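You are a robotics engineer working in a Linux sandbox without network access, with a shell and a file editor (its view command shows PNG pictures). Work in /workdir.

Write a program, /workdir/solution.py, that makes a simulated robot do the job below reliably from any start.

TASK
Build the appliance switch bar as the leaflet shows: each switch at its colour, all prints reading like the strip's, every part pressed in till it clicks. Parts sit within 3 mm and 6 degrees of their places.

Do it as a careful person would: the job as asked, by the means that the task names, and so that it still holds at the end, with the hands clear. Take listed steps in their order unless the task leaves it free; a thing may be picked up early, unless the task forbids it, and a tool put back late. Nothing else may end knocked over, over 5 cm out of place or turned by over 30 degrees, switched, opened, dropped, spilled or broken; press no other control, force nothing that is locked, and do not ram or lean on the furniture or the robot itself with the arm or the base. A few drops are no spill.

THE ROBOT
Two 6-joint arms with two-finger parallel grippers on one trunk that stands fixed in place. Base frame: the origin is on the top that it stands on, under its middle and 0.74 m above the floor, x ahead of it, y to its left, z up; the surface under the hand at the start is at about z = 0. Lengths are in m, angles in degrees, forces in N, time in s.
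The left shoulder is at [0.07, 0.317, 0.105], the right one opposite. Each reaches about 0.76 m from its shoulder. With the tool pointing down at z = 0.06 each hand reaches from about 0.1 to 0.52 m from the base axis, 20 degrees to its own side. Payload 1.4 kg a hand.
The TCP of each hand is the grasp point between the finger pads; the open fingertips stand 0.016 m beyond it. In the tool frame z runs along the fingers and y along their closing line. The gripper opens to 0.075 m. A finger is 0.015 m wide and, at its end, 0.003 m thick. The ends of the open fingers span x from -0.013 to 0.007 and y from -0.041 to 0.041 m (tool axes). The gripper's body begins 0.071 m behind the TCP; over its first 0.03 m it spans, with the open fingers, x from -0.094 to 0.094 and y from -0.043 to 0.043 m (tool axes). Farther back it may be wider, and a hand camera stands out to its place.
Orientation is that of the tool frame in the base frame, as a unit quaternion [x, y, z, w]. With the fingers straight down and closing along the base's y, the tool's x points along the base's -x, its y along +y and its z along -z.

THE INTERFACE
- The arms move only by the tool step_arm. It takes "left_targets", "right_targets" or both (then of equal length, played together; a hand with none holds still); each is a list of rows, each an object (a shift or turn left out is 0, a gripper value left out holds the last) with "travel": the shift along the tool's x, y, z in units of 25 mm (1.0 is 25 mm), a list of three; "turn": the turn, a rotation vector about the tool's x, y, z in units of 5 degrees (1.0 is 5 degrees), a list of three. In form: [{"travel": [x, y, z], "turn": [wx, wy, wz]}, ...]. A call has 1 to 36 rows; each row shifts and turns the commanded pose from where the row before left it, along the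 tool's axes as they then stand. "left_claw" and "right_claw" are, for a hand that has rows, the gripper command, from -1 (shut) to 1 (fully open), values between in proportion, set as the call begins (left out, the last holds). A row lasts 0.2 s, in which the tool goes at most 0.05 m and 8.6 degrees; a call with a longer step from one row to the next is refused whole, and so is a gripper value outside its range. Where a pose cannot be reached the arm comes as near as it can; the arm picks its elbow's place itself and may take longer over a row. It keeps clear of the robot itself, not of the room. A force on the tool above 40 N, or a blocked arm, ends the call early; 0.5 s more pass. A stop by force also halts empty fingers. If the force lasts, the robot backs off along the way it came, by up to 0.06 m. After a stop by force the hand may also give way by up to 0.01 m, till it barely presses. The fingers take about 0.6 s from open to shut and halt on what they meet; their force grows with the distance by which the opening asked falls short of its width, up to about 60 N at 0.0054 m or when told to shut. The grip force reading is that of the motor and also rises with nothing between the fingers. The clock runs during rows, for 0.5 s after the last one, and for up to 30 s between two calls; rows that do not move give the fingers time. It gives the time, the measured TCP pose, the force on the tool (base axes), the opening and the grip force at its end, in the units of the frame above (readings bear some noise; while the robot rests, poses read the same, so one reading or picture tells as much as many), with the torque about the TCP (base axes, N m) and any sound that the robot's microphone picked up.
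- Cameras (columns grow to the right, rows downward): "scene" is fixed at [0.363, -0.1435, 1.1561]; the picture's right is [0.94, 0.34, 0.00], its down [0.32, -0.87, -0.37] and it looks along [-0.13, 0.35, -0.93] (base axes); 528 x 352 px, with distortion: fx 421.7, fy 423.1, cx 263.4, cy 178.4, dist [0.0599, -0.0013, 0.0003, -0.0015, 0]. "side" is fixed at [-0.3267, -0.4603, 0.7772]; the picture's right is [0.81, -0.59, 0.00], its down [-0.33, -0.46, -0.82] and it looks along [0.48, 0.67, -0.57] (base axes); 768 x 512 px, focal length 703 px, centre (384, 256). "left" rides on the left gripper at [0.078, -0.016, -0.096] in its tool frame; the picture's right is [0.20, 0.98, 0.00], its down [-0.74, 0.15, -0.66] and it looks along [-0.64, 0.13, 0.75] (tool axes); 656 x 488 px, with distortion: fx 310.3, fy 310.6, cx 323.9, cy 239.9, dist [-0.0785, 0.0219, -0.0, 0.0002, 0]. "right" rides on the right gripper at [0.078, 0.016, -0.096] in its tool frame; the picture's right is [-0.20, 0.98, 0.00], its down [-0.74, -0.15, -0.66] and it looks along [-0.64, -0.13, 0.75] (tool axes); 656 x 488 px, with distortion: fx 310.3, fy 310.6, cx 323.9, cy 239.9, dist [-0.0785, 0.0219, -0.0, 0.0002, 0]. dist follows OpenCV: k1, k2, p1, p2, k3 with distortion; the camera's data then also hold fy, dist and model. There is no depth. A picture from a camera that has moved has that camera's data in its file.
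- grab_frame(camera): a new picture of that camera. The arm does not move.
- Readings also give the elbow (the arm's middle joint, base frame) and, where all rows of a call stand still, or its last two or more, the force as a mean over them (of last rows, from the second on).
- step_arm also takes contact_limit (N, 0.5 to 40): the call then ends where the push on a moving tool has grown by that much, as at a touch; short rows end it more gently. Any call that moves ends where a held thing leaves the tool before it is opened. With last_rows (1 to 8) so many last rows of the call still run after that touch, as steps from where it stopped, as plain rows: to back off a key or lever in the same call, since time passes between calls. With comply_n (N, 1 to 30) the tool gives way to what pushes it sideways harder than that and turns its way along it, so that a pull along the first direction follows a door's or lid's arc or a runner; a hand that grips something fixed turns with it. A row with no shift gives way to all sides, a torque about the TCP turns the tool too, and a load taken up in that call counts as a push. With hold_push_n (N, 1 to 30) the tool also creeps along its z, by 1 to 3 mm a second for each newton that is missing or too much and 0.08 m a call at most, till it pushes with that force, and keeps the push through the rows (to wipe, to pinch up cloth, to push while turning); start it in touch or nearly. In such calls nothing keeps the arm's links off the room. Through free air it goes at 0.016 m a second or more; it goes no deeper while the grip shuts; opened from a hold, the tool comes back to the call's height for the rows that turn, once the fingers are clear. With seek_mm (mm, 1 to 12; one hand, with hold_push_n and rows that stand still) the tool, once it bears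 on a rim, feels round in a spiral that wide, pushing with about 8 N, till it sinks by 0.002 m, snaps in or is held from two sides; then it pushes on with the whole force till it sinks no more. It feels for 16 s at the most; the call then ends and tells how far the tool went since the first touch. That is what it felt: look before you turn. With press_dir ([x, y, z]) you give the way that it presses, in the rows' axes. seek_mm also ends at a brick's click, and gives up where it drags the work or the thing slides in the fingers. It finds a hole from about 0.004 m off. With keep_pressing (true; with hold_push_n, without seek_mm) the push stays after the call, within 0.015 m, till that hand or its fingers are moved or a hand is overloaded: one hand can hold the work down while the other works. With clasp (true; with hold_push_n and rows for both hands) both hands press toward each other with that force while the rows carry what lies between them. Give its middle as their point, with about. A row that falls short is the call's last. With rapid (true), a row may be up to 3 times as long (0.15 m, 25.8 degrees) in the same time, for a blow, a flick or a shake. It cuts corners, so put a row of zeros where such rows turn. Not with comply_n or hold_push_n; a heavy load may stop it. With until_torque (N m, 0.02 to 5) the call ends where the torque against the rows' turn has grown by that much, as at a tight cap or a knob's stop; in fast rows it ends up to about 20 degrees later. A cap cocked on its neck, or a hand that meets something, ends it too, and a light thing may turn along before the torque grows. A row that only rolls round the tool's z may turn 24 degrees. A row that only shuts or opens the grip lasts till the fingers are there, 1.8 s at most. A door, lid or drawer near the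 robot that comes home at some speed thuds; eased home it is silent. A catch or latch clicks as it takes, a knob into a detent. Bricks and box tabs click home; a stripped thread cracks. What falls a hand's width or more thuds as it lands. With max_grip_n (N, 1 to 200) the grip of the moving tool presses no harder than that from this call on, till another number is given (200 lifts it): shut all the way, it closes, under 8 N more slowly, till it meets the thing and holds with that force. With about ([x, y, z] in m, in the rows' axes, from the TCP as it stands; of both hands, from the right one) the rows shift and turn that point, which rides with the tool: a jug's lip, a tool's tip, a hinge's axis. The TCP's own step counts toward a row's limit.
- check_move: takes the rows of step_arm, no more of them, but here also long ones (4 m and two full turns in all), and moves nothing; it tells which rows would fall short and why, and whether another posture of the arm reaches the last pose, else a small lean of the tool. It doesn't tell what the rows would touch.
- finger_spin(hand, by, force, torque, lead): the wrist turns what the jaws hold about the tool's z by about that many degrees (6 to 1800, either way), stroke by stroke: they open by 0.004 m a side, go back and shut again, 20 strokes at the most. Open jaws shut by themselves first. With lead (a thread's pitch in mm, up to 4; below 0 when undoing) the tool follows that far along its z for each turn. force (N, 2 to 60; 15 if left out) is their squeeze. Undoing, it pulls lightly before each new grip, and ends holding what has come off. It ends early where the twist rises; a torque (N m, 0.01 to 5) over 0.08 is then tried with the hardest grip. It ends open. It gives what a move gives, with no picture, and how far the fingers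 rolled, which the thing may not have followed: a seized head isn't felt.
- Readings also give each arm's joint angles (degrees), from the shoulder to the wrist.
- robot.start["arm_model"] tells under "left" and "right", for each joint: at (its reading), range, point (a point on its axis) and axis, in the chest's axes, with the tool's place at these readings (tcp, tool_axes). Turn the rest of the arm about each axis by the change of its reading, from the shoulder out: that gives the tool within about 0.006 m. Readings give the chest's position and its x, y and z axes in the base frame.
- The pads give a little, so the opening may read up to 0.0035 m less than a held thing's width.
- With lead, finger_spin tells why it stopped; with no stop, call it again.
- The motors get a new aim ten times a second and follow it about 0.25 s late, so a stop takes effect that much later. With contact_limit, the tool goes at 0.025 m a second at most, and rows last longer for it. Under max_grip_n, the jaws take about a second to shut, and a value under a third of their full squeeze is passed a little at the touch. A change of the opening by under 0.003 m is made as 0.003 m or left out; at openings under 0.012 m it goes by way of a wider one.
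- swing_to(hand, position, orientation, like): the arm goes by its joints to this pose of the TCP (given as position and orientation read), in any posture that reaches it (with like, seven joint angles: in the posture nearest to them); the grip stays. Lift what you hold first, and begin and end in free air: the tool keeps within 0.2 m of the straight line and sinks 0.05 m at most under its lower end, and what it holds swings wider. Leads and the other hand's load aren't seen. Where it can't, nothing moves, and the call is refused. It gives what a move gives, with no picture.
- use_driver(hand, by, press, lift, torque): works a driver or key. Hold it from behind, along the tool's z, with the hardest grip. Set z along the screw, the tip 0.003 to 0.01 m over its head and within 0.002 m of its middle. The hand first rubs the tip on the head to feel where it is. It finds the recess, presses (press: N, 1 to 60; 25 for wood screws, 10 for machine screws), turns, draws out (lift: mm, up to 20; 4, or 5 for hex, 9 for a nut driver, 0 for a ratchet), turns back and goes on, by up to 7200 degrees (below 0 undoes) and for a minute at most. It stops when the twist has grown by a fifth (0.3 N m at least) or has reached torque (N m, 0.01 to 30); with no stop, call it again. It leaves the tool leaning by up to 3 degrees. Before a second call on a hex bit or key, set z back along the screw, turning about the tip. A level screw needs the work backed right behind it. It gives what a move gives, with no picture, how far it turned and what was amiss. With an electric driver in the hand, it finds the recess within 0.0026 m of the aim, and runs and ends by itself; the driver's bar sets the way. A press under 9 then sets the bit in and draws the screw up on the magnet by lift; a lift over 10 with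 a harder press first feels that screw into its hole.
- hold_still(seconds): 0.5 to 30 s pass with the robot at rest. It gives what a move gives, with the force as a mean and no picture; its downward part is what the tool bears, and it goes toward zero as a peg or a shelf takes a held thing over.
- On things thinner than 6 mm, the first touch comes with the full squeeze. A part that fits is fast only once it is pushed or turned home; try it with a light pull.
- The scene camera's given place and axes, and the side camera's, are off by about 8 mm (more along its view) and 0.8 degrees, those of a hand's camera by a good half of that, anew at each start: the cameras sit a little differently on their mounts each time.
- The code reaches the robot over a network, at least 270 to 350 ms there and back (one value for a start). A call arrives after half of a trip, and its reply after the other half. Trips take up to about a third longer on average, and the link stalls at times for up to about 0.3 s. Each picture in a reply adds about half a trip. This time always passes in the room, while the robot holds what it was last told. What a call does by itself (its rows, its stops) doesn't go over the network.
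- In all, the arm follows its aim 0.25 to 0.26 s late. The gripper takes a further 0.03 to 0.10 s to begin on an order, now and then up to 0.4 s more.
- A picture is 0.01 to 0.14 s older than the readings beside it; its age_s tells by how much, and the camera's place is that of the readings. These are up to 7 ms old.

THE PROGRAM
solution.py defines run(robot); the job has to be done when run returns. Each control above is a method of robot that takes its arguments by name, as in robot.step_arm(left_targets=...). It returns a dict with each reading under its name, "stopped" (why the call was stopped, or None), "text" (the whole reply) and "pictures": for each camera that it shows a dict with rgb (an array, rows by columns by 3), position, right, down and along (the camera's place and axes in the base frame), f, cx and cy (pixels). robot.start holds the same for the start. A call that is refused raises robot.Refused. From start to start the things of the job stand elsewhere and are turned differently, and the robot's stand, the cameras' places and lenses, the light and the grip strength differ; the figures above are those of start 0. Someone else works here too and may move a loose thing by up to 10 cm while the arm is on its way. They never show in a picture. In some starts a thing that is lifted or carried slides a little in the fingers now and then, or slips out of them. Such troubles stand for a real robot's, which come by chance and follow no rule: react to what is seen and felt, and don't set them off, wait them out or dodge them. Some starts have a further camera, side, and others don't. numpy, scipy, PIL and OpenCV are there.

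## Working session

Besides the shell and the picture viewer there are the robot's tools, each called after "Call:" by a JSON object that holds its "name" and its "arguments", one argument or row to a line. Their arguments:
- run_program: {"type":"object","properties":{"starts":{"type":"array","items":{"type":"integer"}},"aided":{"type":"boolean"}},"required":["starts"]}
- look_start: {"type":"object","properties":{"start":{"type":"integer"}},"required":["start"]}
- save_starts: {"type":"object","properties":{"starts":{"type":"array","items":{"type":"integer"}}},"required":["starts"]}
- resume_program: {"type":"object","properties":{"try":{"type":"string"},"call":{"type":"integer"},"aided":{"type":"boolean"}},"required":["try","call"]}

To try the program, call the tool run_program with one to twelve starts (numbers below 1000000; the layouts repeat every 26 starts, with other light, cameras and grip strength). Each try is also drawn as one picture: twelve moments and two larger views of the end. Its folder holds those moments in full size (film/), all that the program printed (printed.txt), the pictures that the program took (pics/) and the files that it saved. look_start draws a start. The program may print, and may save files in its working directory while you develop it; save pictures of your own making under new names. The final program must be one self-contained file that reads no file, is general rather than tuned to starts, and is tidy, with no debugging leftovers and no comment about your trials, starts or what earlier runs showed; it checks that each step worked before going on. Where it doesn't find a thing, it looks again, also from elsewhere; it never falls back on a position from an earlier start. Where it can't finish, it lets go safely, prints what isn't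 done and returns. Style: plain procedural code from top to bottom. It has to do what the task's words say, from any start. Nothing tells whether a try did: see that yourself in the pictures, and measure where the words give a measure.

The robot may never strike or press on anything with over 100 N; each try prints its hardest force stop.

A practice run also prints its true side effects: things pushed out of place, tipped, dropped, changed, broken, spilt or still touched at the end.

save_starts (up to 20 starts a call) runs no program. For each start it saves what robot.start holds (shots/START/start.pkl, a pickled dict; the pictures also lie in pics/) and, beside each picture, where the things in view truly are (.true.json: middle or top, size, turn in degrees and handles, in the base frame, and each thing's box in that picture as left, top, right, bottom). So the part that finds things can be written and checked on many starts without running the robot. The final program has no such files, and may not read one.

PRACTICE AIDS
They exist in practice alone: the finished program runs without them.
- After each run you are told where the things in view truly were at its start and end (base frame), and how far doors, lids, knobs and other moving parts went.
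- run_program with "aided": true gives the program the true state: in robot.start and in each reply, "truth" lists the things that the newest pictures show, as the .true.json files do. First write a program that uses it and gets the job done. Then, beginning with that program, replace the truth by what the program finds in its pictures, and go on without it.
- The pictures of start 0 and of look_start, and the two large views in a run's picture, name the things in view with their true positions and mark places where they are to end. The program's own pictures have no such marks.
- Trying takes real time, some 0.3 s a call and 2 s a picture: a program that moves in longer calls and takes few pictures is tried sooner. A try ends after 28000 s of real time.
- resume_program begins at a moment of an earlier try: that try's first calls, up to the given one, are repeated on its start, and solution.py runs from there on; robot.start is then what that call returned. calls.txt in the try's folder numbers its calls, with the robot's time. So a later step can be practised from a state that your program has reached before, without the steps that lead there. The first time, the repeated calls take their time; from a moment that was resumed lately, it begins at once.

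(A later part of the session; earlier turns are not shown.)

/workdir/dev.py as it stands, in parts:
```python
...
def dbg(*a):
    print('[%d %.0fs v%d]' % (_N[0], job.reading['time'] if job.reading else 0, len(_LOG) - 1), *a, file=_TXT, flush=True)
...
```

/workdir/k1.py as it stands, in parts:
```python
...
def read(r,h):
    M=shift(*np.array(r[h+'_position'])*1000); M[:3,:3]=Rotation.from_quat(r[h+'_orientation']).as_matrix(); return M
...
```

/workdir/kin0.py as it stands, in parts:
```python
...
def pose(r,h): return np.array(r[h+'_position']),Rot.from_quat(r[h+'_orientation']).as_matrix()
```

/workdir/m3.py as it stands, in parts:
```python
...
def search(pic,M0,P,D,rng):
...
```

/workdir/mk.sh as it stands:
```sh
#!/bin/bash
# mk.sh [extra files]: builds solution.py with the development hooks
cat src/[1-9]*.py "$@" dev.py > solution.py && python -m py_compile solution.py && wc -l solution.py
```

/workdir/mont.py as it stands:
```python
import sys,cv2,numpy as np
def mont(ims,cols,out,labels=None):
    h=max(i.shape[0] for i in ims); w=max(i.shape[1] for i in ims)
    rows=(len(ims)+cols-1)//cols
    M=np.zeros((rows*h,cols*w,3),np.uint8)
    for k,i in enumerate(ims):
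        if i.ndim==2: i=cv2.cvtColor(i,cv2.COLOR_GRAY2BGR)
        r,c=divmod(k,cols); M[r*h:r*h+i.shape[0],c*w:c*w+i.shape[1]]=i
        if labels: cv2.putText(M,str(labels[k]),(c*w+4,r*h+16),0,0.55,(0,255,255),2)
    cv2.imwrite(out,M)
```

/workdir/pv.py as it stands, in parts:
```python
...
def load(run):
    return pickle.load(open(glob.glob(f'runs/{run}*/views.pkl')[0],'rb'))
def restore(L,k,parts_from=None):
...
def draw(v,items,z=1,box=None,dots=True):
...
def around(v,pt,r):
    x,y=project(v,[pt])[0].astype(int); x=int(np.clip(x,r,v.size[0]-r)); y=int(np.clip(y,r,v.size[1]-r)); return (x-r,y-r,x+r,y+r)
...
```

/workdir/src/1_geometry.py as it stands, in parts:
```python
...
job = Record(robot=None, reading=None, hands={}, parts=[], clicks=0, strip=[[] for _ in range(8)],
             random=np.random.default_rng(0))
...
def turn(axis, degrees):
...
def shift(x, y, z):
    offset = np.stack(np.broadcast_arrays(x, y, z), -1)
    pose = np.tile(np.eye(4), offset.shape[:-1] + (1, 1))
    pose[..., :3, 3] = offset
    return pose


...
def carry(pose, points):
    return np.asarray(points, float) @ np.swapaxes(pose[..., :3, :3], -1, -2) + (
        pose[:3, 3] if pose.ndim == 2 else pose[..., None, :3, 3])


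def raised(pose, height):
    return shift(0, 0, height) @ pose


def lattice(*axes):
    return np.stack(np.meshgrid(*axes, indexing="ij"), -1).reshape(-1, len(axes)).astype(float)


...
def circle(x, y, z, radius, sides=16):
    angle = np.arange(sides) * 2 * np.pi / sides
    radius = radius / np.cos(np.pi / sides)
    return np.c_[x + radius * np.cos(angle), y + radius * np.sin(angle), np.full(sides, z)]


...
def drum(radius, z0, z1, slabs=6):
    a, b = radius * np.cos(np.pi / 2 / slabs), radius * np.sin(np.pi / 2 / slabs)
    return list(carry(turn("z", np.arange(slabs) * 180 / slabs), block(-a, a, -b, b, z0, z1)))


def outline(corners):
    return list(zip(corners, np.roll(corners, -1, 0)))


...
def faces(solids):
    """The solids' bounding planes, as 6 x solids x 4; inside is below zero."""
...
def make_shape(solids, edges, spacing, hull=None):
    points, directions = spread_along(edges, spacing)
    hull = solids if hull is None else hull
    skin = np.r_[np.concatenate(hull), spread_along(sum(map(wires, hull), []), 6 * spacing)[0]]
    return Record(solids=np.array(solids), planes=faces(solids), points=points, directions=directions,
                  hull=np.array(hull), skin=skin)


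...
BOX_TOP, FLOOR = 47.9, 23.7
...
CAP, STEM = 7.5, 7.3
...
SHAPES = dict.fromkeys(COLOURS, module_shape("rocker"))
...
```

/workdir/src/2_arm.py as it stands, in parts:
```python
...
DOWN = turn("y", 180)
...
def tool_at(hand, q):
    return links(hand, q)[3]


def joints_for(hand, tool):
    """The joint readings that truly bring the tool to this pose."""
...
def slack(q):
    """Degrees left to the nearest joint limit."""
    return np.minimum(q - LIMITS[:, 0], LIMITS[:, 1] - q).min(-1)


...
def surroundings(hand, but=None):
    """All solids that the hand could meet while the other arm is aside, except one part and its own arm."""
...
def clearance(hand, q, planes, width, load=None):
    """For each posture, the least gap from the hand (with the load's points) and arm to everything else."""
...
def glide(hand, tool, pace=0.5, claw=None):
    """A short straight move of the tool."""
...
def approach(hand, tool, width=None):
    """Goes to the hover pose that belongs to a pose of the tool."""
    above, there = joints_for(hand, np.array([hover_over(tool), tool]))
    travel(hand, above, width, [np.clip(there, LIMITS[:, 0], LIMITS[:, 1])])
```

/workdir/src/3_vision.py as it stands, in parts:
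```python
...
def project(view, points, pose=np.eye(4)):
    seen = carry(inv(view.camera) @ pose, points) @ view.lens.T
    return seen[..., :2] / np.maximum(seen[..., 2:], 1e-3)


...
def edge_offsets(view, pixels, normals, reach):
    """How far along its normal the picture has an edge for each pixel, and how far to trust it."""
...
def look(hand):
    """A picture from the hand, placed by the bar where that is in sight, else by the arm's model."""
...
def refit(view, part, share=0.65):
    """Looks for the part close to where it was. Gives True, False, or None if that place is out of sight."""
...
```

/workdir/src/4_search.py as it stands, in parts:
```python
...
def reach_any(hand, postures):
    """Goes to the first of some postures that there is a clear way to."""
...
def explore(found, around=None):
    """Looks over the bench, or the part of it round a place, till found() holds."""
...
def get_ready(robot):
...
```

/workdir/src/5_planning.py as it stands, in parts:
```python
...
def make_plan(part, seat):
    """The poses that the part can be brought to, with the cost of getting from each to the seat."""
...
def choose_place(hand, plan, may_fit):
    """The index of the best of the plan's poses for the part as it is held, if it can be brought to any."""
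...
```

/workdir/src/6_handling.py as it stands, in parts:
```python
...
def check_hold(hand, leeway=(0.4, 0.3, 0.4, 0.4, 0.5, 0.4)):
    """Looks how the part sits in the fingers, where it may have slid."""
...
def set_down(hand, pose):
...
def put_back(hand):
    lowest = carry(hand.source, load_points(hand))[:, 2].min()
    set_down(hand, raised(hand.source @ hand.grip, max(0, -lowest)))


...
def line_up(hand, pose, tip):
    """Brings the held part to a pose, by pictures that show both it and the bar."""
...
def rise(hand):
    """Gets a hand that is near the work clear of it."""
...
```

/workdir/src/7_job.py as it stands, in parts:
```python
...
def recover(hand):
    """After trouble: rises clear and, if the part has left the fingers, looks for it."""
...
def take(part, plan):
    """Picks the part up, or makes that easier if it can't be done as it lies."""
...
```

```bash
cd /workdir && export OMP_NUM_THREADS=1 && grep -E "line|enter|SEEK|TROUBLE|FITTED|PICK" runs/020_start5/dev.txt | sed -n 1,48p | cut -c1-140; cat > pg.py <<'E'
exec(open("pv.py").read().split("if __name__")[0])
L=load(sys.argv[1]); ims=[]; ks=[int(a) for a in sys.argv[2:]]
for k in ks:
    v=restore(L,k); v.rgb=255*(v.rgb/255)**.55; p=v.hand.held; pose=v.tool@v.hand.grip
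    hole=make_shape(drum(1,0,1),sum((outline(circle(x,0,21.8,10)) for x in (-60,60)),[]),4); hole.planes=None
    ims.append(draw(v,[(SHAPES[p.kind],pose),(hole,np.eye(4))],3,around(v,pose[:3,3]-(0,0,6),62)))
mont(ims,min(4,len(ims)),'v/a.png',ks)
E
python pg.py 020_start5 19 20 25 26 31 32 39 43
```

```text
[59 102s v16] PICK grommet at [  21.5 -137.6    7.5] left cost 0.0 from [-0.3 -0.   1. ] x [-1.   0.  -0.3]
[72 128s v19]   line [-7.3, -0.7, 32.1, -0.2, 0.1, -0.6] True
[77 134s v20]   line [0.8, -0.3, -0.4, -0.4, -0.3, -0.1] True
[79 135s v21]   line [0.6, -0.0, -1.2, -0.4, -0.3, -0.1] True
[80 138s v21]    enter -1 reached 1.0 [ 0.4 -0.9] [0.9, -0.6, 3.5]
[86 144s v21]   FITTED grommet 1 of 1
[88 148s v21] PICK grommet at [ 275.1 -194.8    7.6] left cost 3.0 from [ 0.4 -0.   0.9] x [-0.9  0.   0.4]
[101 168s v24]   line [9.5, -0.6, 30.4, -0.2, 0.2, 0.2] True
[106 174s v25]   line [0.5, -1.3, -0.8, -0.0, -0.6, -0.2] True
[108 175s v26]   line [-0.0, -1.0, -1.0, -0.0, -0.5, -0.2] True
[110 177s v27]   line [0.1, -0.2, -1.4, 0.1, -0.6, -0.2] True
[111 179s v27]    enter -1 reached 2.7 [ 0.5 -0.1] [-1.1, 0.1, 2.7]
[123 194s v27] TROUBLE the part did not click
[131 207s v28] PICK grommet at [  59.3 -101.4    8. ] left cost 0.0 from [-0.3 -0.   1. ] x [-1.   0.  -0.3]
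[143 225s v31]   line [-8.0, -0.5, 30.4, 0.1, 0.4, -0.4] True
[147 230s v32]   line [0.5, -0.0, 0.5, 0.0, -0.7, -0.1] True
[148 232s v32]    enter -1 reached 5.0 [0.8 1. ] [-2.5, -0.2, 7.0]
[149 249s v32]    SEEK reached 4.0 [1.  0.3] [-1.0, 0.9, 7.4]
[151 252s v32] TROUBLE the part did not go in
[156 258s v33]   line [-6.7, 0.6, 32.1, 0.1, 0.0, -0.2] True
[159 261s v34]   line [0.2, -0.2, -0.2, -0.1, -0.2, -0.1] True
[160 264s v34]    enter -1 reached 4.8 [0.2 1.1] [-1.6, 0.1, 6.6]
[161 281s v34]    SEEK reached 4.1 [0.8 0.3] [-1.3, 1.0, 7.0]
[163 283s v34] TROUBLE the part did not go in
[171 298s v35] PICK grommet at [  58.6 -102.7    6.9] left cost 0.0 from [-0.1 -0.   1. ] x [-1.   0.  -0.1]
[184 317s v38]   line [-3.1, 0.2, 31.7, 0.2, 0.4, -0.3] True
[187 320s v39]   line [-0.3, 0.2, -0.4, -0.3, -0.2, 0.2] True
[188 322s v39]    enter -1 reached 4.5 [1.  0.8] [-1.4, 1.1, 6.0]
[189 340s v39]    SEEK reached 4.4 [1.4 0.9] [2.0, -0.5, 7.0]
[191 342s v39] TROUBLE the part did not go in
[196 348s v40]   line [-4.3, 0.1, 31.4, 0.1, 0.3, 0.1] True
[200 353s v41]   line [-0.7, -0.6, -0.2, -0.0, -0.4, -0.1] True
[202 354s v42]   line [1.2, 0.4, 0.7, -0.1, -1.0, -0.0] True
[204 356s v43]   line [0.6, 0.1, 1.1, -0.3, -1.0, -0.2] True
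[205 358s v43]    enter -1 reached 0.2 [ 0.2 -0.8] [0.4, 0.4, 5.0]
[210 364s v43]   FITTED grommet 2 of 2
[212 368s v43] PICK grid at [-154.6  134.    13.3] left cost 0.0 from [-0.2 -0.   1. ] x [-1.   0.  -0.2]
[222 383s v46]   line [-5.9, -2.0, 34.5, -0.1, 0.0, 0.0] True
[227 389s v47]   line [0.9, 0.4, -0.9, -0.0, -0.2, -0.1] True
[229 391s v48]   line [-0.5, -0.4, -2.7, -0.2, 0.3, -0.2] True
[231 393s v49]   line [-0.5, -0.5, -2.1, -0.2, 0.2, 0.1] True
[233 394s v50]   line [-0.8, 0.1, 0.9, 0.3, 0.0, -0.1] True
[234 396s v50]    enter -1 reached 5.4 [0.3 0.5] [1.0, 0.1, 7.8]
[235 413s v50]    SEEK reached 0.4 [-0.4  0.5] [-1.7, 1.8, 6.9]
[240 419s v50]   FITTED grid 3 of 3
[242 423s v50] PICK green at [ -89.3 -159.7   10.1] left cost 1 from [ 0.7 -0.   0.7] x [ 0.7  0.  -0.7]
[257 447s v53] PICK green at [   0.3 -139.6   20.8] left cost 0 from [-0. -0.  1.] x [-1.  0. -0.]
[267 468s v56]   line [-1.6, 0.1, 19.7, -0.1, 0.1, 0.3] True
```

View /workdir/v/a.png

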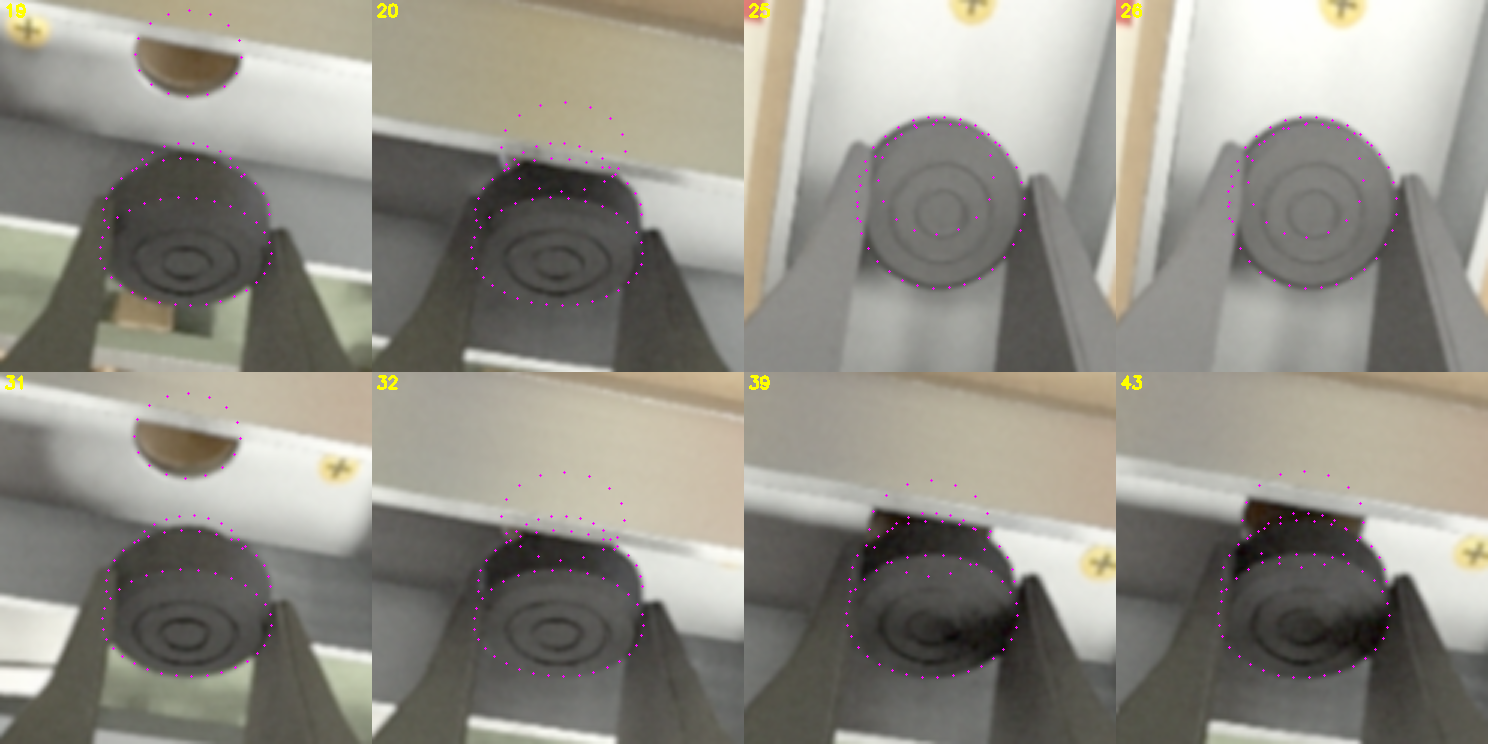

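```bash
cd /workdir && export OMP_NUM_THREADS=1 && cat > t19.py <<'E'
exec(open("pv.py").read().split("if __name__")[0])
ims=[];lab=[]
C=[]
for d in sorted(glob.glob('runs/020*')):
    L=pickle.load(open(d+'/views.pkl','rb'))
    for k,e in enumerate(L[:50]):
        for p,h in zip(e['parts'],e['held']):
            if p.kind=='grommet' and not h and not p.fitted:
                r=e['camera'][:3,3]-p.pose[:3,3]; ang=np.degrees(np.arccos(r[2]/norm(r)))
                v=Record(camera=e['camera'],lens=e['hand'].lens); px=project(v,[p.pose[:3,3]])[0]
                if 60<px[0]<590 and 60<px[1]<420 and norm(r)<200: C.append((ang,norm(r),d,k,p.pose))
C.sort(key=lambda c:-c[0]+c[1]/10)
for ang,r,d,k,pose in C[:8]:
    L=pickle.load(open(d+'/views.pkl','rb')); v=restore(L,k); v.rgb=255*(v.rgb/255)**.5
    ims.append(draw(v,[],5,around(v,pose[:3,3],37))); lab.append('%.0f %.0f'%(ang,r))
mont(ims,4,'v/a.png',lab)
E
python t19.py
```

```text
(no output)
```

View /workdir/v/a.png

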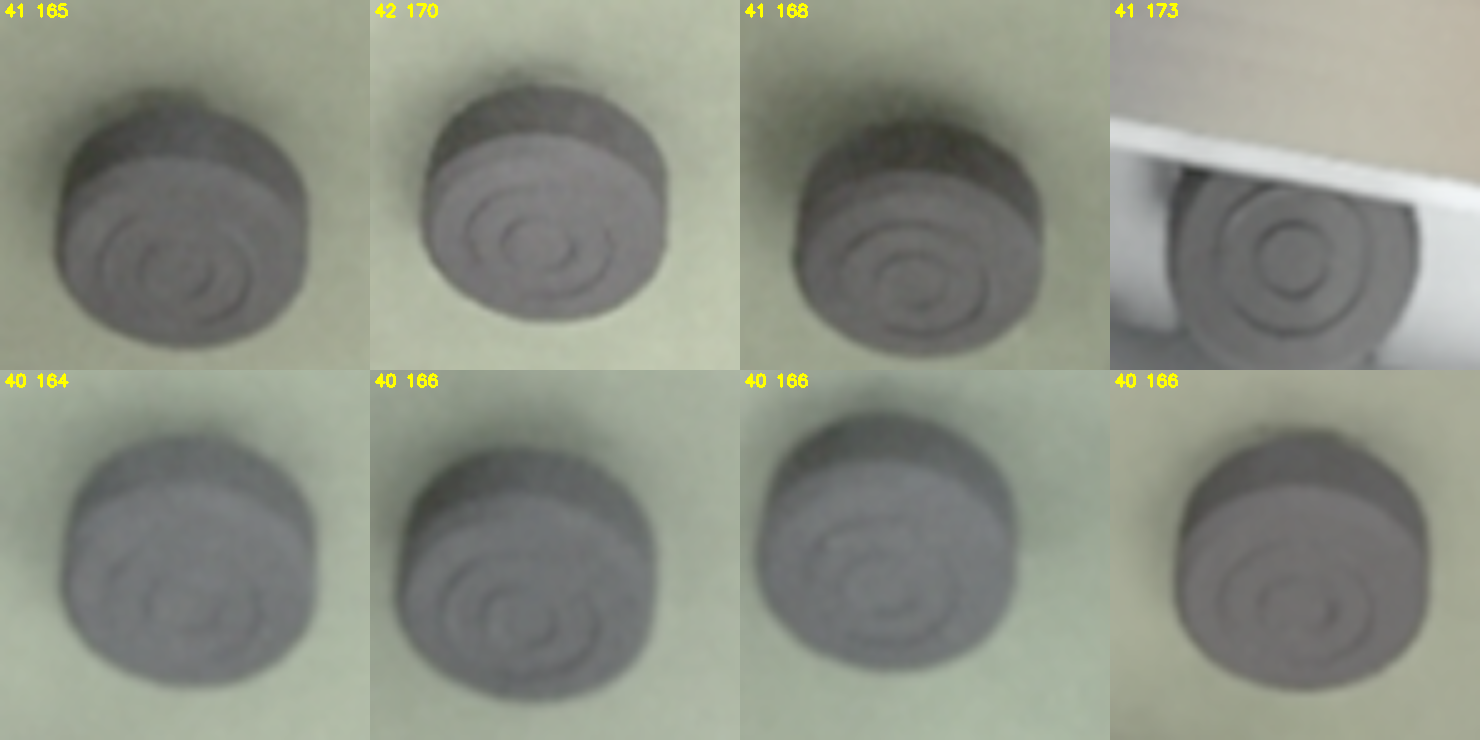

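```bash
cd /workdir && export OMP_NUM_THREADS=1 && cat > t20.py <<'E'
exec(open("pv.py").read().split("if __name__")[0])
import re
def attempts(runs,kinds):
  for d in sorted(sum((glob.glob(f'runs/{r}*') for r in runs),[])):
    L=None; kind=None
    lines=open(d+'/dev.txt').read().split('\n')
    for i,l in enumerate(lines):
        m=re.search(r'PLACE (\w+) \[([^\]]*)\]',l)
        if m: kind=m[1]; seat=np.array(m[2].split(),float); n=0
        if 'PICK' in l: fresh=True
        m=re.search(r'v(\d+)\] +enter (\S+) reached (\S+) \[([^\]]*)\]',l)
        if m and kind in kinds and n==0:
            n=1; L=L or pickle.load(open(d+'/views.pkl','rb'))
            yield d,L,int(m[1]),float(m[3])-float(m[2])-1,np.array(m[4].split(),float),seat,fresh
            fresh=False
if __name__=='__main__':
  rows=[]
  for d,L,k,reached,drift,seat,fresh in attempts(['020'],['grommet']):
    v=restore(L,k); pose=v.tool@v.hand.grip
    y=v.tool[:3,1]*(1,1,0); y/=norm(y); x=np.cross(y,(0,0,-1)); x*=np.sign(x@v.tool[:3,0])
    e=carry(pose,(0,0,-STEM))-seat; dr=np.r_[drift,0]
    tilt=np.degrees(np.arcsin(v.tool[2,0]))
    rows.append((reached,'%s v%d %s r%.1f tilt%4.0f  e %.1f %.1f drift %.1f %.1f sum %.1f %.1f grip %s up %s'%(d[14:],k,'new' if fresh else 'old',reached,tilt,e@x,e@y,dr@x,dr@y,(e+dr)@x,(e+dr)@y,v.hand.grip[:3,3].round(1),y[:2].round())))
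  for r in sorted(rows): 
      if 'new' in r[1]: print(r[1])
E
python t20.py
```

```text
9 v34 new r-0.1 tilt  -8  e -0.5 0.2 drift 0.4 -0.5 sum -0.1 -0.3 grip [ 1.9 -0.3 18. ] up [-1.  0.]
0 v24 new r0.0 tilt -15  e -0.5 -0.0 drift 1.4 0.3 sum 0.9 0.3 grip [ 2.7  0.1 20.5] up [-1.  0.]
24 v29 new r0.0 tilt -16  e 0.0 -0.1 drift 0.8 -0.5 sum 0.8 -0.6 grip [ 5.  -0.3 18.6] up [-1.  0.]
2 v37 new r0.1 tilt -15  e 0.1 0.6 drift 0.7 0.2 sum 0.8 0.8 grip [ 2.6 -0.2 15.8] up [0. 1.]
9 v38 new r0.2 tilt -15  e 0.1 0.4 drift 0.3 -0.8 sum 0.4 -0.4 grip [ 2.5 -0.2 17.7] up [-1. -0.]
20 v55 new r0.3 tilt -15  e 0.6 0.1 drift 1.6 0.3 sum 2.2 0.4 grip [ 4.2 -0.4 18.5] up [-1. -0.]
2 v18 new r0.4 tilt  -7  e 0.5 -0.3 drift 0.6 0.3 sum 1.1 0.0 grip [ 0.  -0.3 17.4] up [-1.  0.]
2 v24 new r0.4 tilt -16  e -0.2 -0.1 drift 0.4 -0.1 sum 0.2 -0.2 grip [ 3.3 -0.  16.8] up [-1. -0.]
18 v15 new r0.5 tilt -16  e -0.5 0.2 drift 0.9 -0.8 sum 0.4 -0.6 grip [ 4.6 -0.3 19.9] up [-1.  0.]
19 v18 new r0.5 tilt -16  e 0.2 0.4 drift 1.0 -0.3 sum 1.2 0.1 grip [ 3.5 -0.3 18.1] up [-1. -0.]
23 v12 new r0.6 tilt  -9  e -0.0 -0.6 drift 0.4 0.5 sum 0.4 -0.1 grip [ 2.9 -0.1 17.9] up [-1. -0.]
7 v24 new r0.6 tilt -14  e -0.1 -0.3 drift 0.3 0.2 sum 0.2 -0.1 grip [ 2.5 -0.1 17.1] up [-1. -0.]
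22 v31 new r0.7 tilt -16  e 0.4 -0.3 drift 0.1 -0.3 sum 0.5 -0.6 grip [ 4.7 -0.4 18.4] up [-1. -0.]
7 v29 new r0.9 tilt  -8  e -0.0 -0.1 drift 0.4 -0.2 sum 0.4 -0.3 grip [ 2.  -0.1 16.7] up [-1. -0.]
5 v21 new r1.0 tilt -16  e -0.6 -0.0 drift 0.9 -0.4 sum 0.3 -0.4 grip [ 4.7 -0.3 18.4] up [-1.  0.]
9 v18 new r1.0 tilt -14  e 0.7 -1.1 drift -0.0 1.2 sum 0.7 0.1 grip [ 0.9 -0.1 15.4] up [-0.  1.]
14 v24 new r1.2 tilt -15  e 0.5 -0.2 drift 1.3 -1.1 sum 1.8 -1.3 grip [ 2.8 -0.2 17. ] up [-1.  0.]
20 v32 new r1.6 tilt  -8  e -0.3 0.0 drift -1.5 0.1 sum -1.8 0.1 grip [ 1.8  0.1 15.7] up [-1. -0.]
20 v42 new r2.4 tilt -12  e -0.0 0.2 drift 0.5 1.2 sum 0.5 1.4 grip [ 1.3  0.  16.2] up [-1. -0.]
5 v27 new r2.7 tilt  23  e -0.0 -0.2 drift -0.5 -0.1 sum -0.5 -0.3 grip [-2.2 -0.1 18.9] up [0. 1.]
0 v19 new r3.1 tilt -17  e -0.3 0.1 drift -0.0 -0.4 sum -0.3 -0.3 grip [ 4.8 -0.2 18.8] up [-1.  0.]
23 v18 new r3.2 tilt -15  e 0.5 -0.0 drift -1.1 0.1 sum -0.6 0.1 grip [ 3.3  0.1 19.8] up [-1. -0.]
9 v26 new r3.5 tilt -16  e -0.1 -0.3 drift -2.0 -0.9 sum -2.1 -1.1 grip [ 3.2 -0.2 16.9] up [-1.  0.]
24 v22 new r3.7 tilt  -8  e 0.3 0.4 drift -1.1 -0.1 sum -0.8 0.3 grip [ 2.9 -0.3 18.3] up [-1. -0.]
18 v34 new r3.9 tilt -16  e -0.0 0.0 drift 0.3 -0.1 sum 0.3 -0.1 grip [ 2.7 -0.4 17.5] up [-1. -0.]
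14 v36 new r4.1 tilt -17  e 0.0 0.0 drift 0.0 -0.7 sum 0.0 -0.7 grip [ 4.8 -0.2 16.8] up [-1. -0.]
20 v16 new r4.2 tilt  -7  e 0.2 -0.3 drift -1.5 -0.8 sum -1.3 -1.1 grip [ 0.1 -0.1 16.1] up [-1.  0.]
18 v19 new r4.4 tilt -17  e 0.2 0.5 drift -2.3 1.1 sum -2.1 1.6 grip [ 3.9 -0.4 18.6] up [-1. -0.]
5 v39 new r4.5 tilt  -7  e 0.3 0.2 drift -0.8 -1.0 sum -0.5 -0.8 grip [ 1.4 -0.3 16.6] up [-1.  0.]
22 v20 new r4.6 tilt  -8  e -0.3 0.5 drift -0.8 -1.0 sum -1.1 -0.5 grip [ 1.2 -0.3 17.1] up [-1.  0.]
18 v27 new r4.7 tilt -16  e -0.2 -0.0 drift -2.3 0.1 sum -2.5 0.1 grip [ 4.3 -0.2 19. ] up [-1.  0.]
19 v24 new r4.7 tilt -15  e 0.2 -0.2 drift -2.1 0.3 sum -1.9 0.1 grip [ 2.4 -0.4 19.1] up [-1. -0.]
2 v48 new r4.8 tilt -17  e -1.3 0.2 drift -0.2 -0.8 sum -1.5 -0.6 grip [ 4.9 -0.3 18.3] up [-1.  0.]
5 v32 new r5.0 tilt -16  e -0.4 0.0 drift -1.0 -0.8 sum -1.4 -0.8 grip [ 3.9 -0.3 19.6] up [-1.  0.]
7 v38 new r5.0 tilt -16  e -0.5 0.4 drift -1.0 0.5 sum -1.5 0.9 grip [ 3.7 -0.2 18.8] up [-1. -0.]
```

```bash
cd /workdir && export OMP_NUM_THREADS=1 && cat > x7.py <<'E'
def run(robot):
    get_ready(robot)
    explore(lambda: sum(p.kind == 'grommet' for p in job.parts) >= 2)
    hand = job.hands['left']
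    for part in [p for p in job.parts if p.kind == 'grommet']:
        angle, tilt = lattice(np.arange(0, 360, 15), (-30, -40)).T
        tools = shift(*part.pose[:3, 3]) @ turn('z', angle) @ turn('y', tilt) @ DOWN @ shift(-1, 0, -42)
        q = joints_for(hand, tools); q = q[slack(q) > 1]
        q = q[clearance(hand, q, faces(surroundings(hand)), 75) > 4] if len(q) else q
        for one in (q[:1], q[-1:]):
            if reach_any(hand, one): dbg('SIDE', refit(look(hand), part))
    seat = shift(60, 0, FLOOR)
    for rnd in range(2):
        part = [p for p in job.parts if p.kind == 'grommet'][0]
        for _ in range(6):
            try:
                plan = make_plan(part, seat)
                if hand.held is None: take(part, plan)
                if hand.held is part:
                    place = choose_place(hand, plan, True)
                    if plan.is_seat[place]: break
                    set_down(hand, plan.poses[place])
            except Trouble as t: dbg('TROUBLE', t); recover(hand)
        pose = plan.poses[place]
        approach(hand, pose @ inv(hand.grip))
        view = line_up(hand, raised(pose, 12.3), (0, 0, -9))
        base, z0 = tool_at(hand, hand.aim), part.pose[2, 3] - pose[2, 3]
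        for k in range(22):
            off = job.random.uniform(-2.2, 2.2, 2)
            glide(hand, shift(*off, 18 - z0) @ base); glide(hand, shift(*off, 9 - z0) @ base, 0.25)
            view = check_hold(hand); read = tool_at(hand, hand.q); h = part.pose[2, 3] - pose[2, 3]
            e = carry(part.pose, (0, 0, -STEM))[:2] - pose[:2, 3]
            y = view.tool[:2, 1] / norm(view.tool[:2, 1]); x = np.array([y[1], -y[0]]); x *= np.sign(x @ view.tool[:2, 0])
            glide(hand, shift(*off, 9 - z0 - h - 0.5) @ base, 0.25)
            d = (tool_at(hand, hand.q) - read)[:3, 3]
            dbg('MAP', rnd, '%.2f %.2f  %.2f %.2f  %.1f %.1f' % (e @ x, e @ y, d[:2] @ x, d[:2] @ y, h, h + d[2]), job.reading['left_contact_force'][2], hand.grip[:3, 3], hand.grip[:3, 2] * 57.3)
            glide(hand, shift(*off, 18 - z0) @ base)
        rise(hand); put_back(hand); part.failures = 2
E
./mk.sh x7.py
```

```text
1725 solution.py
```

Call:
{"name": "run_program", "arguments": {
  "starts": [5,7,18]
}}

```text
start 5: the program ran to its end; ended at 474 s after 331 calls; force stops 0; side effects: none; picture: runs/021_start5/film.png
truly, at the start (base frame, m): cable grommet middle [0.147, 0.09, 0.008], turned -5.0 degrees; cable grommet middle [0.09, -0.164, 0.008], turned -85.0 degrees; grid frame middle [0.42, 0.265, 0.017], turned -90.0 degrees; red oven switch module middle [0.103, 0.022, 0.012], turned -117.0 degrees; blue fridge switch module middle [0.211, 0.454, 0.012], turned 26.0 degrees; green washer switch module middle [0.126, 0.206, 0.012], turned 88.0 degrees; yellow hood switch module middle [0.262, 0.336, 0.012], turned -68.0 degrees; fuse module middle [0.359, 0.142, 0.012], turned -170.0 degrees; fuse module middle [0.333, 0.39, 0.012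], turned 63.0 degrees; fuse module middle [0.426, -0.288, 0.012], turned 74.0 degrees; fuse module middle [0.21, 0.193, 0.012], turned -10.0 degrees; clip-on face plate middle [0.42, -0.045, 0.017], turned -90.0 degrees; blue tap valve middle [0.415, -0.38, 0.035], turned -90.0 degrees; spout bush middle [0.33, -0.375, 0.011], turned -90.0 degrees; valve shroud middle [0.255, -0.325, 0.017], turned -90.0 degrees; red tap valve middle [0.415, -0.45, 0.035], turned -90.0 degrees
truly, at the end (base frame, m): cable grommet middle [0.145, 0.091, 0.008], turned -1.0 degrees; cable grommet middle [0.09, -0.164, 0.008], turned -85.0 degrees; grid frame middle [0.42, 0.265, 0.017], turned -90.0 degrees; red oven switch module middle [0.103, 0.022, 0.012], turned -117.0 degrees; blue fridge switch module middle [0.211, 0.454, 0.012], turned 26.0 degrees; green washer switch module middle [0.126, 0.206, 0.012], turned 88.0 degrees; yellow hood switch module middle [0.262, 0.336, 0.012], turned -68.0 degrees; fuse module middle [0.359, 0.142, 0.012], turned -170.0 degrees; fuse module middle [0.333, 0.39, 0.012], turned 63.0 degrees; fuse module middle [0.426, -0.288, 0.012], turned 74.0 degrees; fuse module middle [0.21, 0.193, 0.012], turned -10.0 degrees; clip-on face plate middle [0.42, -0.045, 0.017], turned -90.0 degrees; valve shroud middle [0.255, -0.325, 0.017], turned -90.0 degrees; spout bush middle [0.33, -0.375, 0.011], turned -90.0 degrees; blue index button middle [0.245, -0.4, 0.008], turned -90.0 degrees; blue tap valve middle [0.415, -0.38, 0.035], turned -90.0 degrees

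start 7: the program ran to its end; ended at 431 s after 317 calls; force stops 0; side effects: none; picture: runs/021_start7/film.png
truly, at the start (base frame, m): cable grommet middle [0.212, 0.182, 0.008], turned 98.0 degrees; cable grommet middle [0.082, 0.097, 0.008], turned -16.0 degrees; grid frame middle [0.42, 0.465, 0.017], turned -90.0 degrees; red oven switch module middle [0.359, -0.028, 0.012], turned -122.0 degrees; blue fridge switch module middle [0.268, 0.696, 0.012], turned -44.0 degrees; green washer switch module middle [0.368, 0.645, 0.012], turned -81.0 degrees; yellow hood switch module middle [0.132, 0.685, 0.012], turned 159.0 degrees; fuse module middle [0.337, 0.533, 0.012], turned 155.0 degrees; fuse module middle [0.188, 0.408, 0.012], turned 46.0 degrees; fuse module middle [0.366, 0.247, 0.012], turned 103.0 degrees; fuse module middle [0.157, 0.578, 0.012], turned 134.0 degrees; clip-on face plate middle [0.42, 0.155, 0.017], turned -90.0 degrees; red tap valve middle [0.415, -0.25, 0.035], turned -90.0 degrees; cross handle middle [0.33, -0.265, 0.007], turned -100.0 degrees; blue tap valve middle [0.415, -0.18, 0.035], turned -90.0 degrees; spout bush middle [0.33, -0.175, 0.011], turned -90.0 degrees
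truly, at the end (base frame, m): cable grommet middle [0.212, 0.183, 0.008], turned 104.0 degrees; cable grommet middle [0.082, 0.097, 0.008], turned -16.0 degrees; grid frame middle [0.42, 0.465, 0.017], turned -90.0 degrees; red oven switch module middle [0.359, -0.028, 0.012], turned -122.0 degrees; blue fridge switch module middle [0.268, 0.696, 0.012], turned -44.0 degrees; green washer switch module middle [0.368, 0.645, 0.012], turned -81.0 degrees; yellow hood switch module middle [0.132, 0.685, 0.012], turned 159.0 degrees; fuse module middle [0.337, 0.533, 0.012], turned 155.0 degrees; fuse module middle [0.188, 0.408, 0.012], turned 46.0 degrees; fuse module middle [0.366, 0.247, 0.012], turned 103.0 degrees; fuse module middle [0.157, 0.578, 0.012], turned 134.0 degrees; clip-on face plate middle [0.42, 0.155, 0.017], turned -90.0 degrees; pillar base ring middle [0.245, -0.275, 0.004], turned -90.0 degrees; cross handle middle [0.33, -0.265, 0.007], turned -100.0 degrees; blue index button middle [0.245, -0.2, 0.008], turned -90.0 degrees; spout bush middle [0.33, -0.175, 0.011], turned -90.0 degrees

start 18: the program ran to its end; ended at 264 s after 193 calls; force stops 0; side effects: none; picture: runs/021_start18/film.png
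truly, at the start (base frame, m): cable grommet middle [0.269, -0.035, 0.008], turned -57.0 degrees; cable grommet middle [0.327, 0.089, 0.008], turned -161.0 degrees; grid frame middle [0.42, 0.465, 0.017], turned -90.0 degrees; red oven switch module middle [0.259, 0.082, 0.012], turned 168.0 degrees; blue fridge switch module middle [0.337, 0.606, 0.012], turned 158.0 degrees; green washer switch module middle [0.284, 0.686, 0.012], turned -102.0 degrees; yellow hood switch module middle [0.275, 0.517, 0.012], turned 30.0 degrees; fuse module middle [0.139, 0.472, 0.012], turned 46.0 degrees; fuse module middle [0.414, 0.669, 0.012], turned -2.0 degrees; fuse module middle [0.363, -0.077, 0.012], turned 57.0 degrees; fuse module middle [0.251, 0.592, 0.012], turned 48.0 degrees; clip-on face plate middle [0.42, 0.155, 0.017], turned -90.0 degrees; red tap valve middle [0.415, -0.25, 0.035], turned -90.0 degrees; cross handle middle [0.33, -0.265, 0.007], turned -100.0 degrees; blue tap valve middle [0.415, -0.18, 0.035], turned -90.0 degrees; spout bush middle [0.33, -0.175, 0.011], turned -90.0 degrees
truly, at the end (base frame, m): cable grommet middle [0.269, -0.035, 0.008], turned -57.0 degrees; cable grommet middle [0.329, 0.087, 0.008], turned -157.0 degrees; grid frame middle [0.42, 0.465, 0.017], turned -90.0 degrees; red oven switch module middle [0.259, 0.082, 0.012], turned 168.0 degrees; blue fridge switch module middle [0.337, 0.606, 0.012], turned 158.0 degrees; green washer switch module middle [0.284, 0.686, 0.012], turned -102.0 degrees; yellow hood switch module middle [0.275, 0.517, 0.012], turned 30.0 degrees; fuse module middle [0.139, 0.472, 0.012], turned 46.0 degrees; fuse module middle [0.414, 0.669, 0.012], turned -2.0 degrees; fuse module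 middle [0.363, -0.077, 0.012], turned 57.0 degrees; fuse module middle [0.251, 0.592, 0.012], turned 48.0 degrees; clip-on face plate middle [0.42, 0.155, 0.017], turned -90.0 degrees; pillar base ring middle [0.245, -0.275, 0.004], turned -90.0 degrees; cross handle middle [0.33, -0.265, 0.007], turned -100.0 degrees; blue index button middle [0.245, -0.2, 0.008], turned -90.0 degrees; spout bush middle [0.33, -0.175, 0.011], turned -90.0 degrees
Traceback (most recent call last):
  File "solution.py", line 1721, in run
    try: _run(_Spy(robot))
         ~~~~^^^^^^^^^^^^^
  File "solution.py", line 1675, in run
    view = line_up(hand, raised(pose, 12.3), (0, 0, -9))
  File "solution.py", line 1377, in line_up
    reach = 120 if hand.held.kind in FRAMES else 0 if hand.held.kind == "grommet" else 19
                   ^^^^^^^^^^^^^^
AttributeError: 'NoneType' object has no attribute 'kind'
```

```bash
cd /workdir && export OMP_NUM_THREADS=1 && cat > mp.py <<'E'
exec(open("pv.py").read().split("if __name__")[0])
import re
ims=[];lab=[];side=[]
for d in sorted(glob.glob('runs/%s*'%sys.argv[1])):
    R={};L=None
    for l in open(d+'/dev.txt'):
        if 'MAP' in l:
            t=l.split('MAP')[1].replace('[',' ').replace(']',' ').split(); R.setdefault(t[0],[]).append([float(x) for x in t[1:]])
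        if 'SIDE' in l and len(side)<5:
            L=L or pickle.load(open(d+'/views.pkl','rb')); k=int(re.search(r'v(\d+)\]',l)[1]); v=restore(L,k); v.rgb=255*(v.rgb/255)**.55
            p=min([p for p in job.parts if p.kind=='grommet'],key=lambda p:norm(p.pose[:3,3]-v.tool[:3,3]))
            side.append(draw(v,[],4,around(v,p.pose[:3,3],38))[:300,:300])
    for r,A in R.items():
        A=np.array(A); im=np.full((300,300,3),255,np.uint8)
        for k in range(-3,4): cv2.line(im,(150+40*k,0),(150+40*k,300),(220,220,220) if k else (0,0,0)); cv2.line(im,(0,150+40*k),(300,150+40*k),(220,220,220) if k else (0,0,0))
        for a in A:
            c=(0,160,0) if a[5]<1.5 else (0,160,255) if a[5]<3 else (0,0,255); p=(int(150+40*a[0]),int(150-40*a[1]))
            cv2.circle(im,p,4,c,-1); cv2.line(im,p,(int(p[0]+40*a[2]),int(p[1]-40*a[3])),c)
        ims.append(im); lab.append(d[14:]+':'+r); print(lab[-1],A[0,7:],A[-1,7:],np.sort(A[:,5]))
mont(ims+side,5,'v/a.png',lab+['']*len(side))
E
python mp.py 021
```

```text
18:0 [  2.7  -0.2  19.2 -14.7  -0.5 -55.4] [  1.5  -0.2  19.2  -1.1  -1.2 -57.3] [2.7 2.9 3.  3.8 3.8 3.9 4.  4.  4.2 4.2 4.2 4.3 4.5 4.6 4.6 4.8 4.8 4.9 5.  5.6 5.7 6. ]
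5:0 [  4.   -0.4  19.  -15.2   0.6 -55.3] [  3.9  -0.3  19.1 -14.7   0.5 -55.4] [0.3 0.4 0.4 0.8 1.4 1.7 2.5 3.  3.  3.1 3.3 3.4 3.5 3.5 3.6 4.6 4.6 4.7 5.  5.  5.1 5.2]
5:1 [  3.3  -0.3  17.7 -15.5   0.2 -55.2] [  3.3  -0.3  17.7 -15.    0.2 -55.3] [0.5 0.5 0.5 0.6 0.6 0.6 0.7 0.7 0.8 0.9 1.7 3.  3.2 3.4 3.4 3.5 3.6 4.8 4.8 4.8 4.8 5. ]
7:0 [  2.   -0.4  16.8 -15.1   0.6 -55.3] [  1.6  -0.3  17.4 -14.4   0.9 -55.5] [-0.1  0.1  0.3  0.4  0.6  0.6  0.7  0.8  0.9  1.   1.   1.   3.4  3.6  3.6  4.3  4.4  4.7  4.9  4.9  5.   5. ]
7:1 [  1.8  -0.3  18.4  -7.5   0.4 -56.8] [  1.7  -0.3  18.5  -7.1   0.7 -56.9] [0.3 0.4 0.4 0.4 0.5 0.5 0.5 0.5 0.5 0.6 0.6 0.6 0.6 1.1 1.3 2.3 2.3 3.4 4.1 4.6 4.8 4.9]
```

View /workdir/v/a.png

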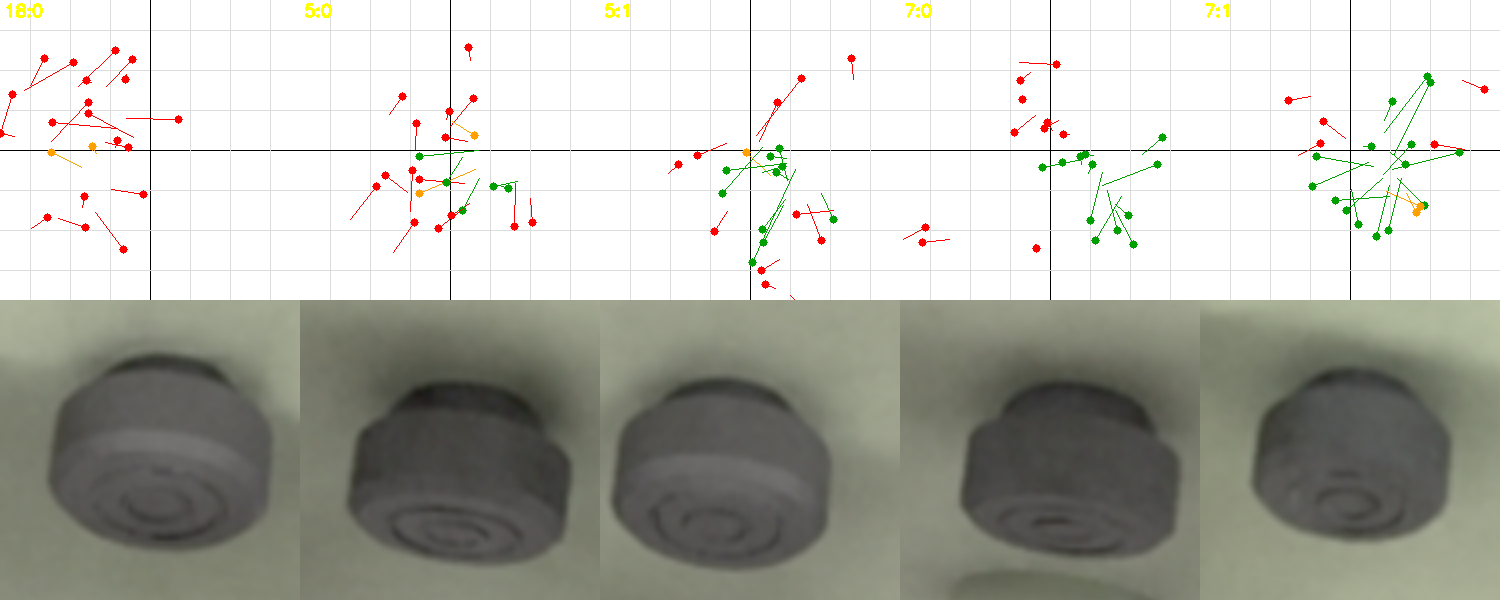

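```bash
cd /workdir && export OMP_NUM_THREADS=1 && python - <<'E'
import json,glob
for f in glob.glob('shots/0/**/*side*.true.json',recursive=True)[:1]:
    t=json.load(open(f)); t=t if isinstance(t,list) else t.get('things',t)
    print([x for x in t if 'grommet' in x['name']][:1])
E
cat > t21.py <<'E'
exec(open("pv.py").read().split("if __name__")[0])
import re
from scipy.optimize import least_squares
V=[]
for d in sorted(glob.glob('runs/021*')):
    L=pickle.load(open(d+'/views.pkl','rb'))
    for l in open(d+'/dev.txt'):
        if 'SIDE' in l:
            k=int(re.search(r'v(\d+)\]',l)[1]); v=restore(L,k)
            p=min([p for p in job.parts if p.kind=='grommet'],key=lambda p:norm(p.pose[:3,3]-v.tool[:3,3]))
            V.append((v,np.r_[p.pose[:2,3],0]))
print(len(V),[v.placed for v,_ in V])
def outline_pts(P,c,v):
    # silhouette points with ids; P=(rcap,zlow,zhigh,rtop,ztop,rstem,zstem)
    rc,zl,zh,rt,zt,rs,zs=P; e=v.camera[:3,3]-c; a0=np.arctan2(e[1],e[0]); pts=[];dirs=[]
    def arc(r,z,lo,hi,n):
        for a in a0+np.radians(np.linspace(lo,hi,n)): pts.append(c+(r*np.cos(a),r*np.sin(a),z)); dirs.append((-np.sin(a),np.cos(a),0))
    arc(rt,zt,135,225,9); arc(rc,zl,-70,-45,4); arc(rc,zl,45,70,4); arc(rc,zl,-25,25,5); arc(rs,zs,-35,35,7); arc(rc,zh,-50,50,8); arc(rt,zt,-50,50,8); arc(rc,zh,90,105,2); arc(rc,zh,-105,-90,2)
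    b=np.arccos(rc/norm(e[:2]))
    for s in (-1,1):
        for z in np.linspace(zl+1.5,zh-1.5,5): pts.append(c+(rc*np.cos(a0+s*b),rc*np.sin(a0+s*b),z)); dirs.append((0,0,1))
    return np.array(pts),np.array(dirs)
x=np.r_[13,5.2,14.5,11.3,16,9,0,np.concatenate([c for _,c in V])]; x0=x.copy()
for reach in (5,4,3,2,2,2):
    T=[]
    for i,(v,_) in enumerate(V):
        p,dv=outline_pts(x[:7],x[7+3*i:10+3*i],v); px=project(v,p); al=project(v,p+dv)-px; n=al[:,::-1]*(-1,1)/norm(al,axis=1)[:,None]
        v2=Record(rgb=v.rgb*2); off,tr=edge_offsets(v2,px,n,reach); T.append((px+n*off[:,None],n,tr))
    def res(x):
        r=[((project(v,outline_pts(x[:7],x[7+3*i:10+3*i],v)[0])-T[i][0])*T[i][1]).sum(1)*T[i][2] for i,(v,_) in enumerate(V)]
        return np.r_[np.concatenate(r),x[9::3]*[.7 if v.placed else .2 for v,_ in V],x[6]*3]
    s=least_squares(res,x,loss='cauchy',f_scale=.4); x=s.x; print(x[:7],np.std(s.fun))
print(x[9::3])
ims=[]
for i,(v,_) in enumerate(V[:10]):
    c=x[7+3*i:10+3*i]; v.rgb=255*(v.rgb/255)**.55; box=around(v,c+(0,0,8),38); im=draw(v,[],4,box)
    for a,b in project(v,outline_pts(x[:7],c,v)[0]): cv2.circle(im,(int((a-box[0]+.5)*4),int((b-box[1]+.5)*4)),1,(255,0,255),-1)
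    ims.append(im)
mont(ims,5,'v/a.png',range(len(ims)))
E
python t21.py
```

```text
[{'name': 'cable grommet', 'centre': [0.185, 0.033, 0.008], 'size': [0.026, 0.026, 0.015], 'yaw': 79.0, 'tilt': 0, 'foot_top_z': [0.0, 0.015], 'box': [464, 408, 482, 426]}]
10 [False, False, False, False, True, True, False, False, True, False]
[12.75  5.93 13.45 11.2  14.99  7.87 -0.  ] 1.8189348249132917
[12.77  5.93 13.42 11.29 14.96  7.92 -0.  ] 0.8357150570032363
[12.77  5.94 13.41 11.3  14.95  7.93 -0.  ] 0.6006675315725318
[12.77  5.94 13.41 11.32 14.95  7.93 -0.  ] 0.4051626910172661
[12.77  5.95 13.41 11.31 14.95  7.91 -0.  ] 0.40206361817482633
[12.77  5.95 13.41 11.32 14.95  7.92 -0.  ] 0.40367561168873717
[ 1.42  1.7   7.13  6.37 -0.35 -0.34 -0.06  0.18  0.84 -0.55]
```

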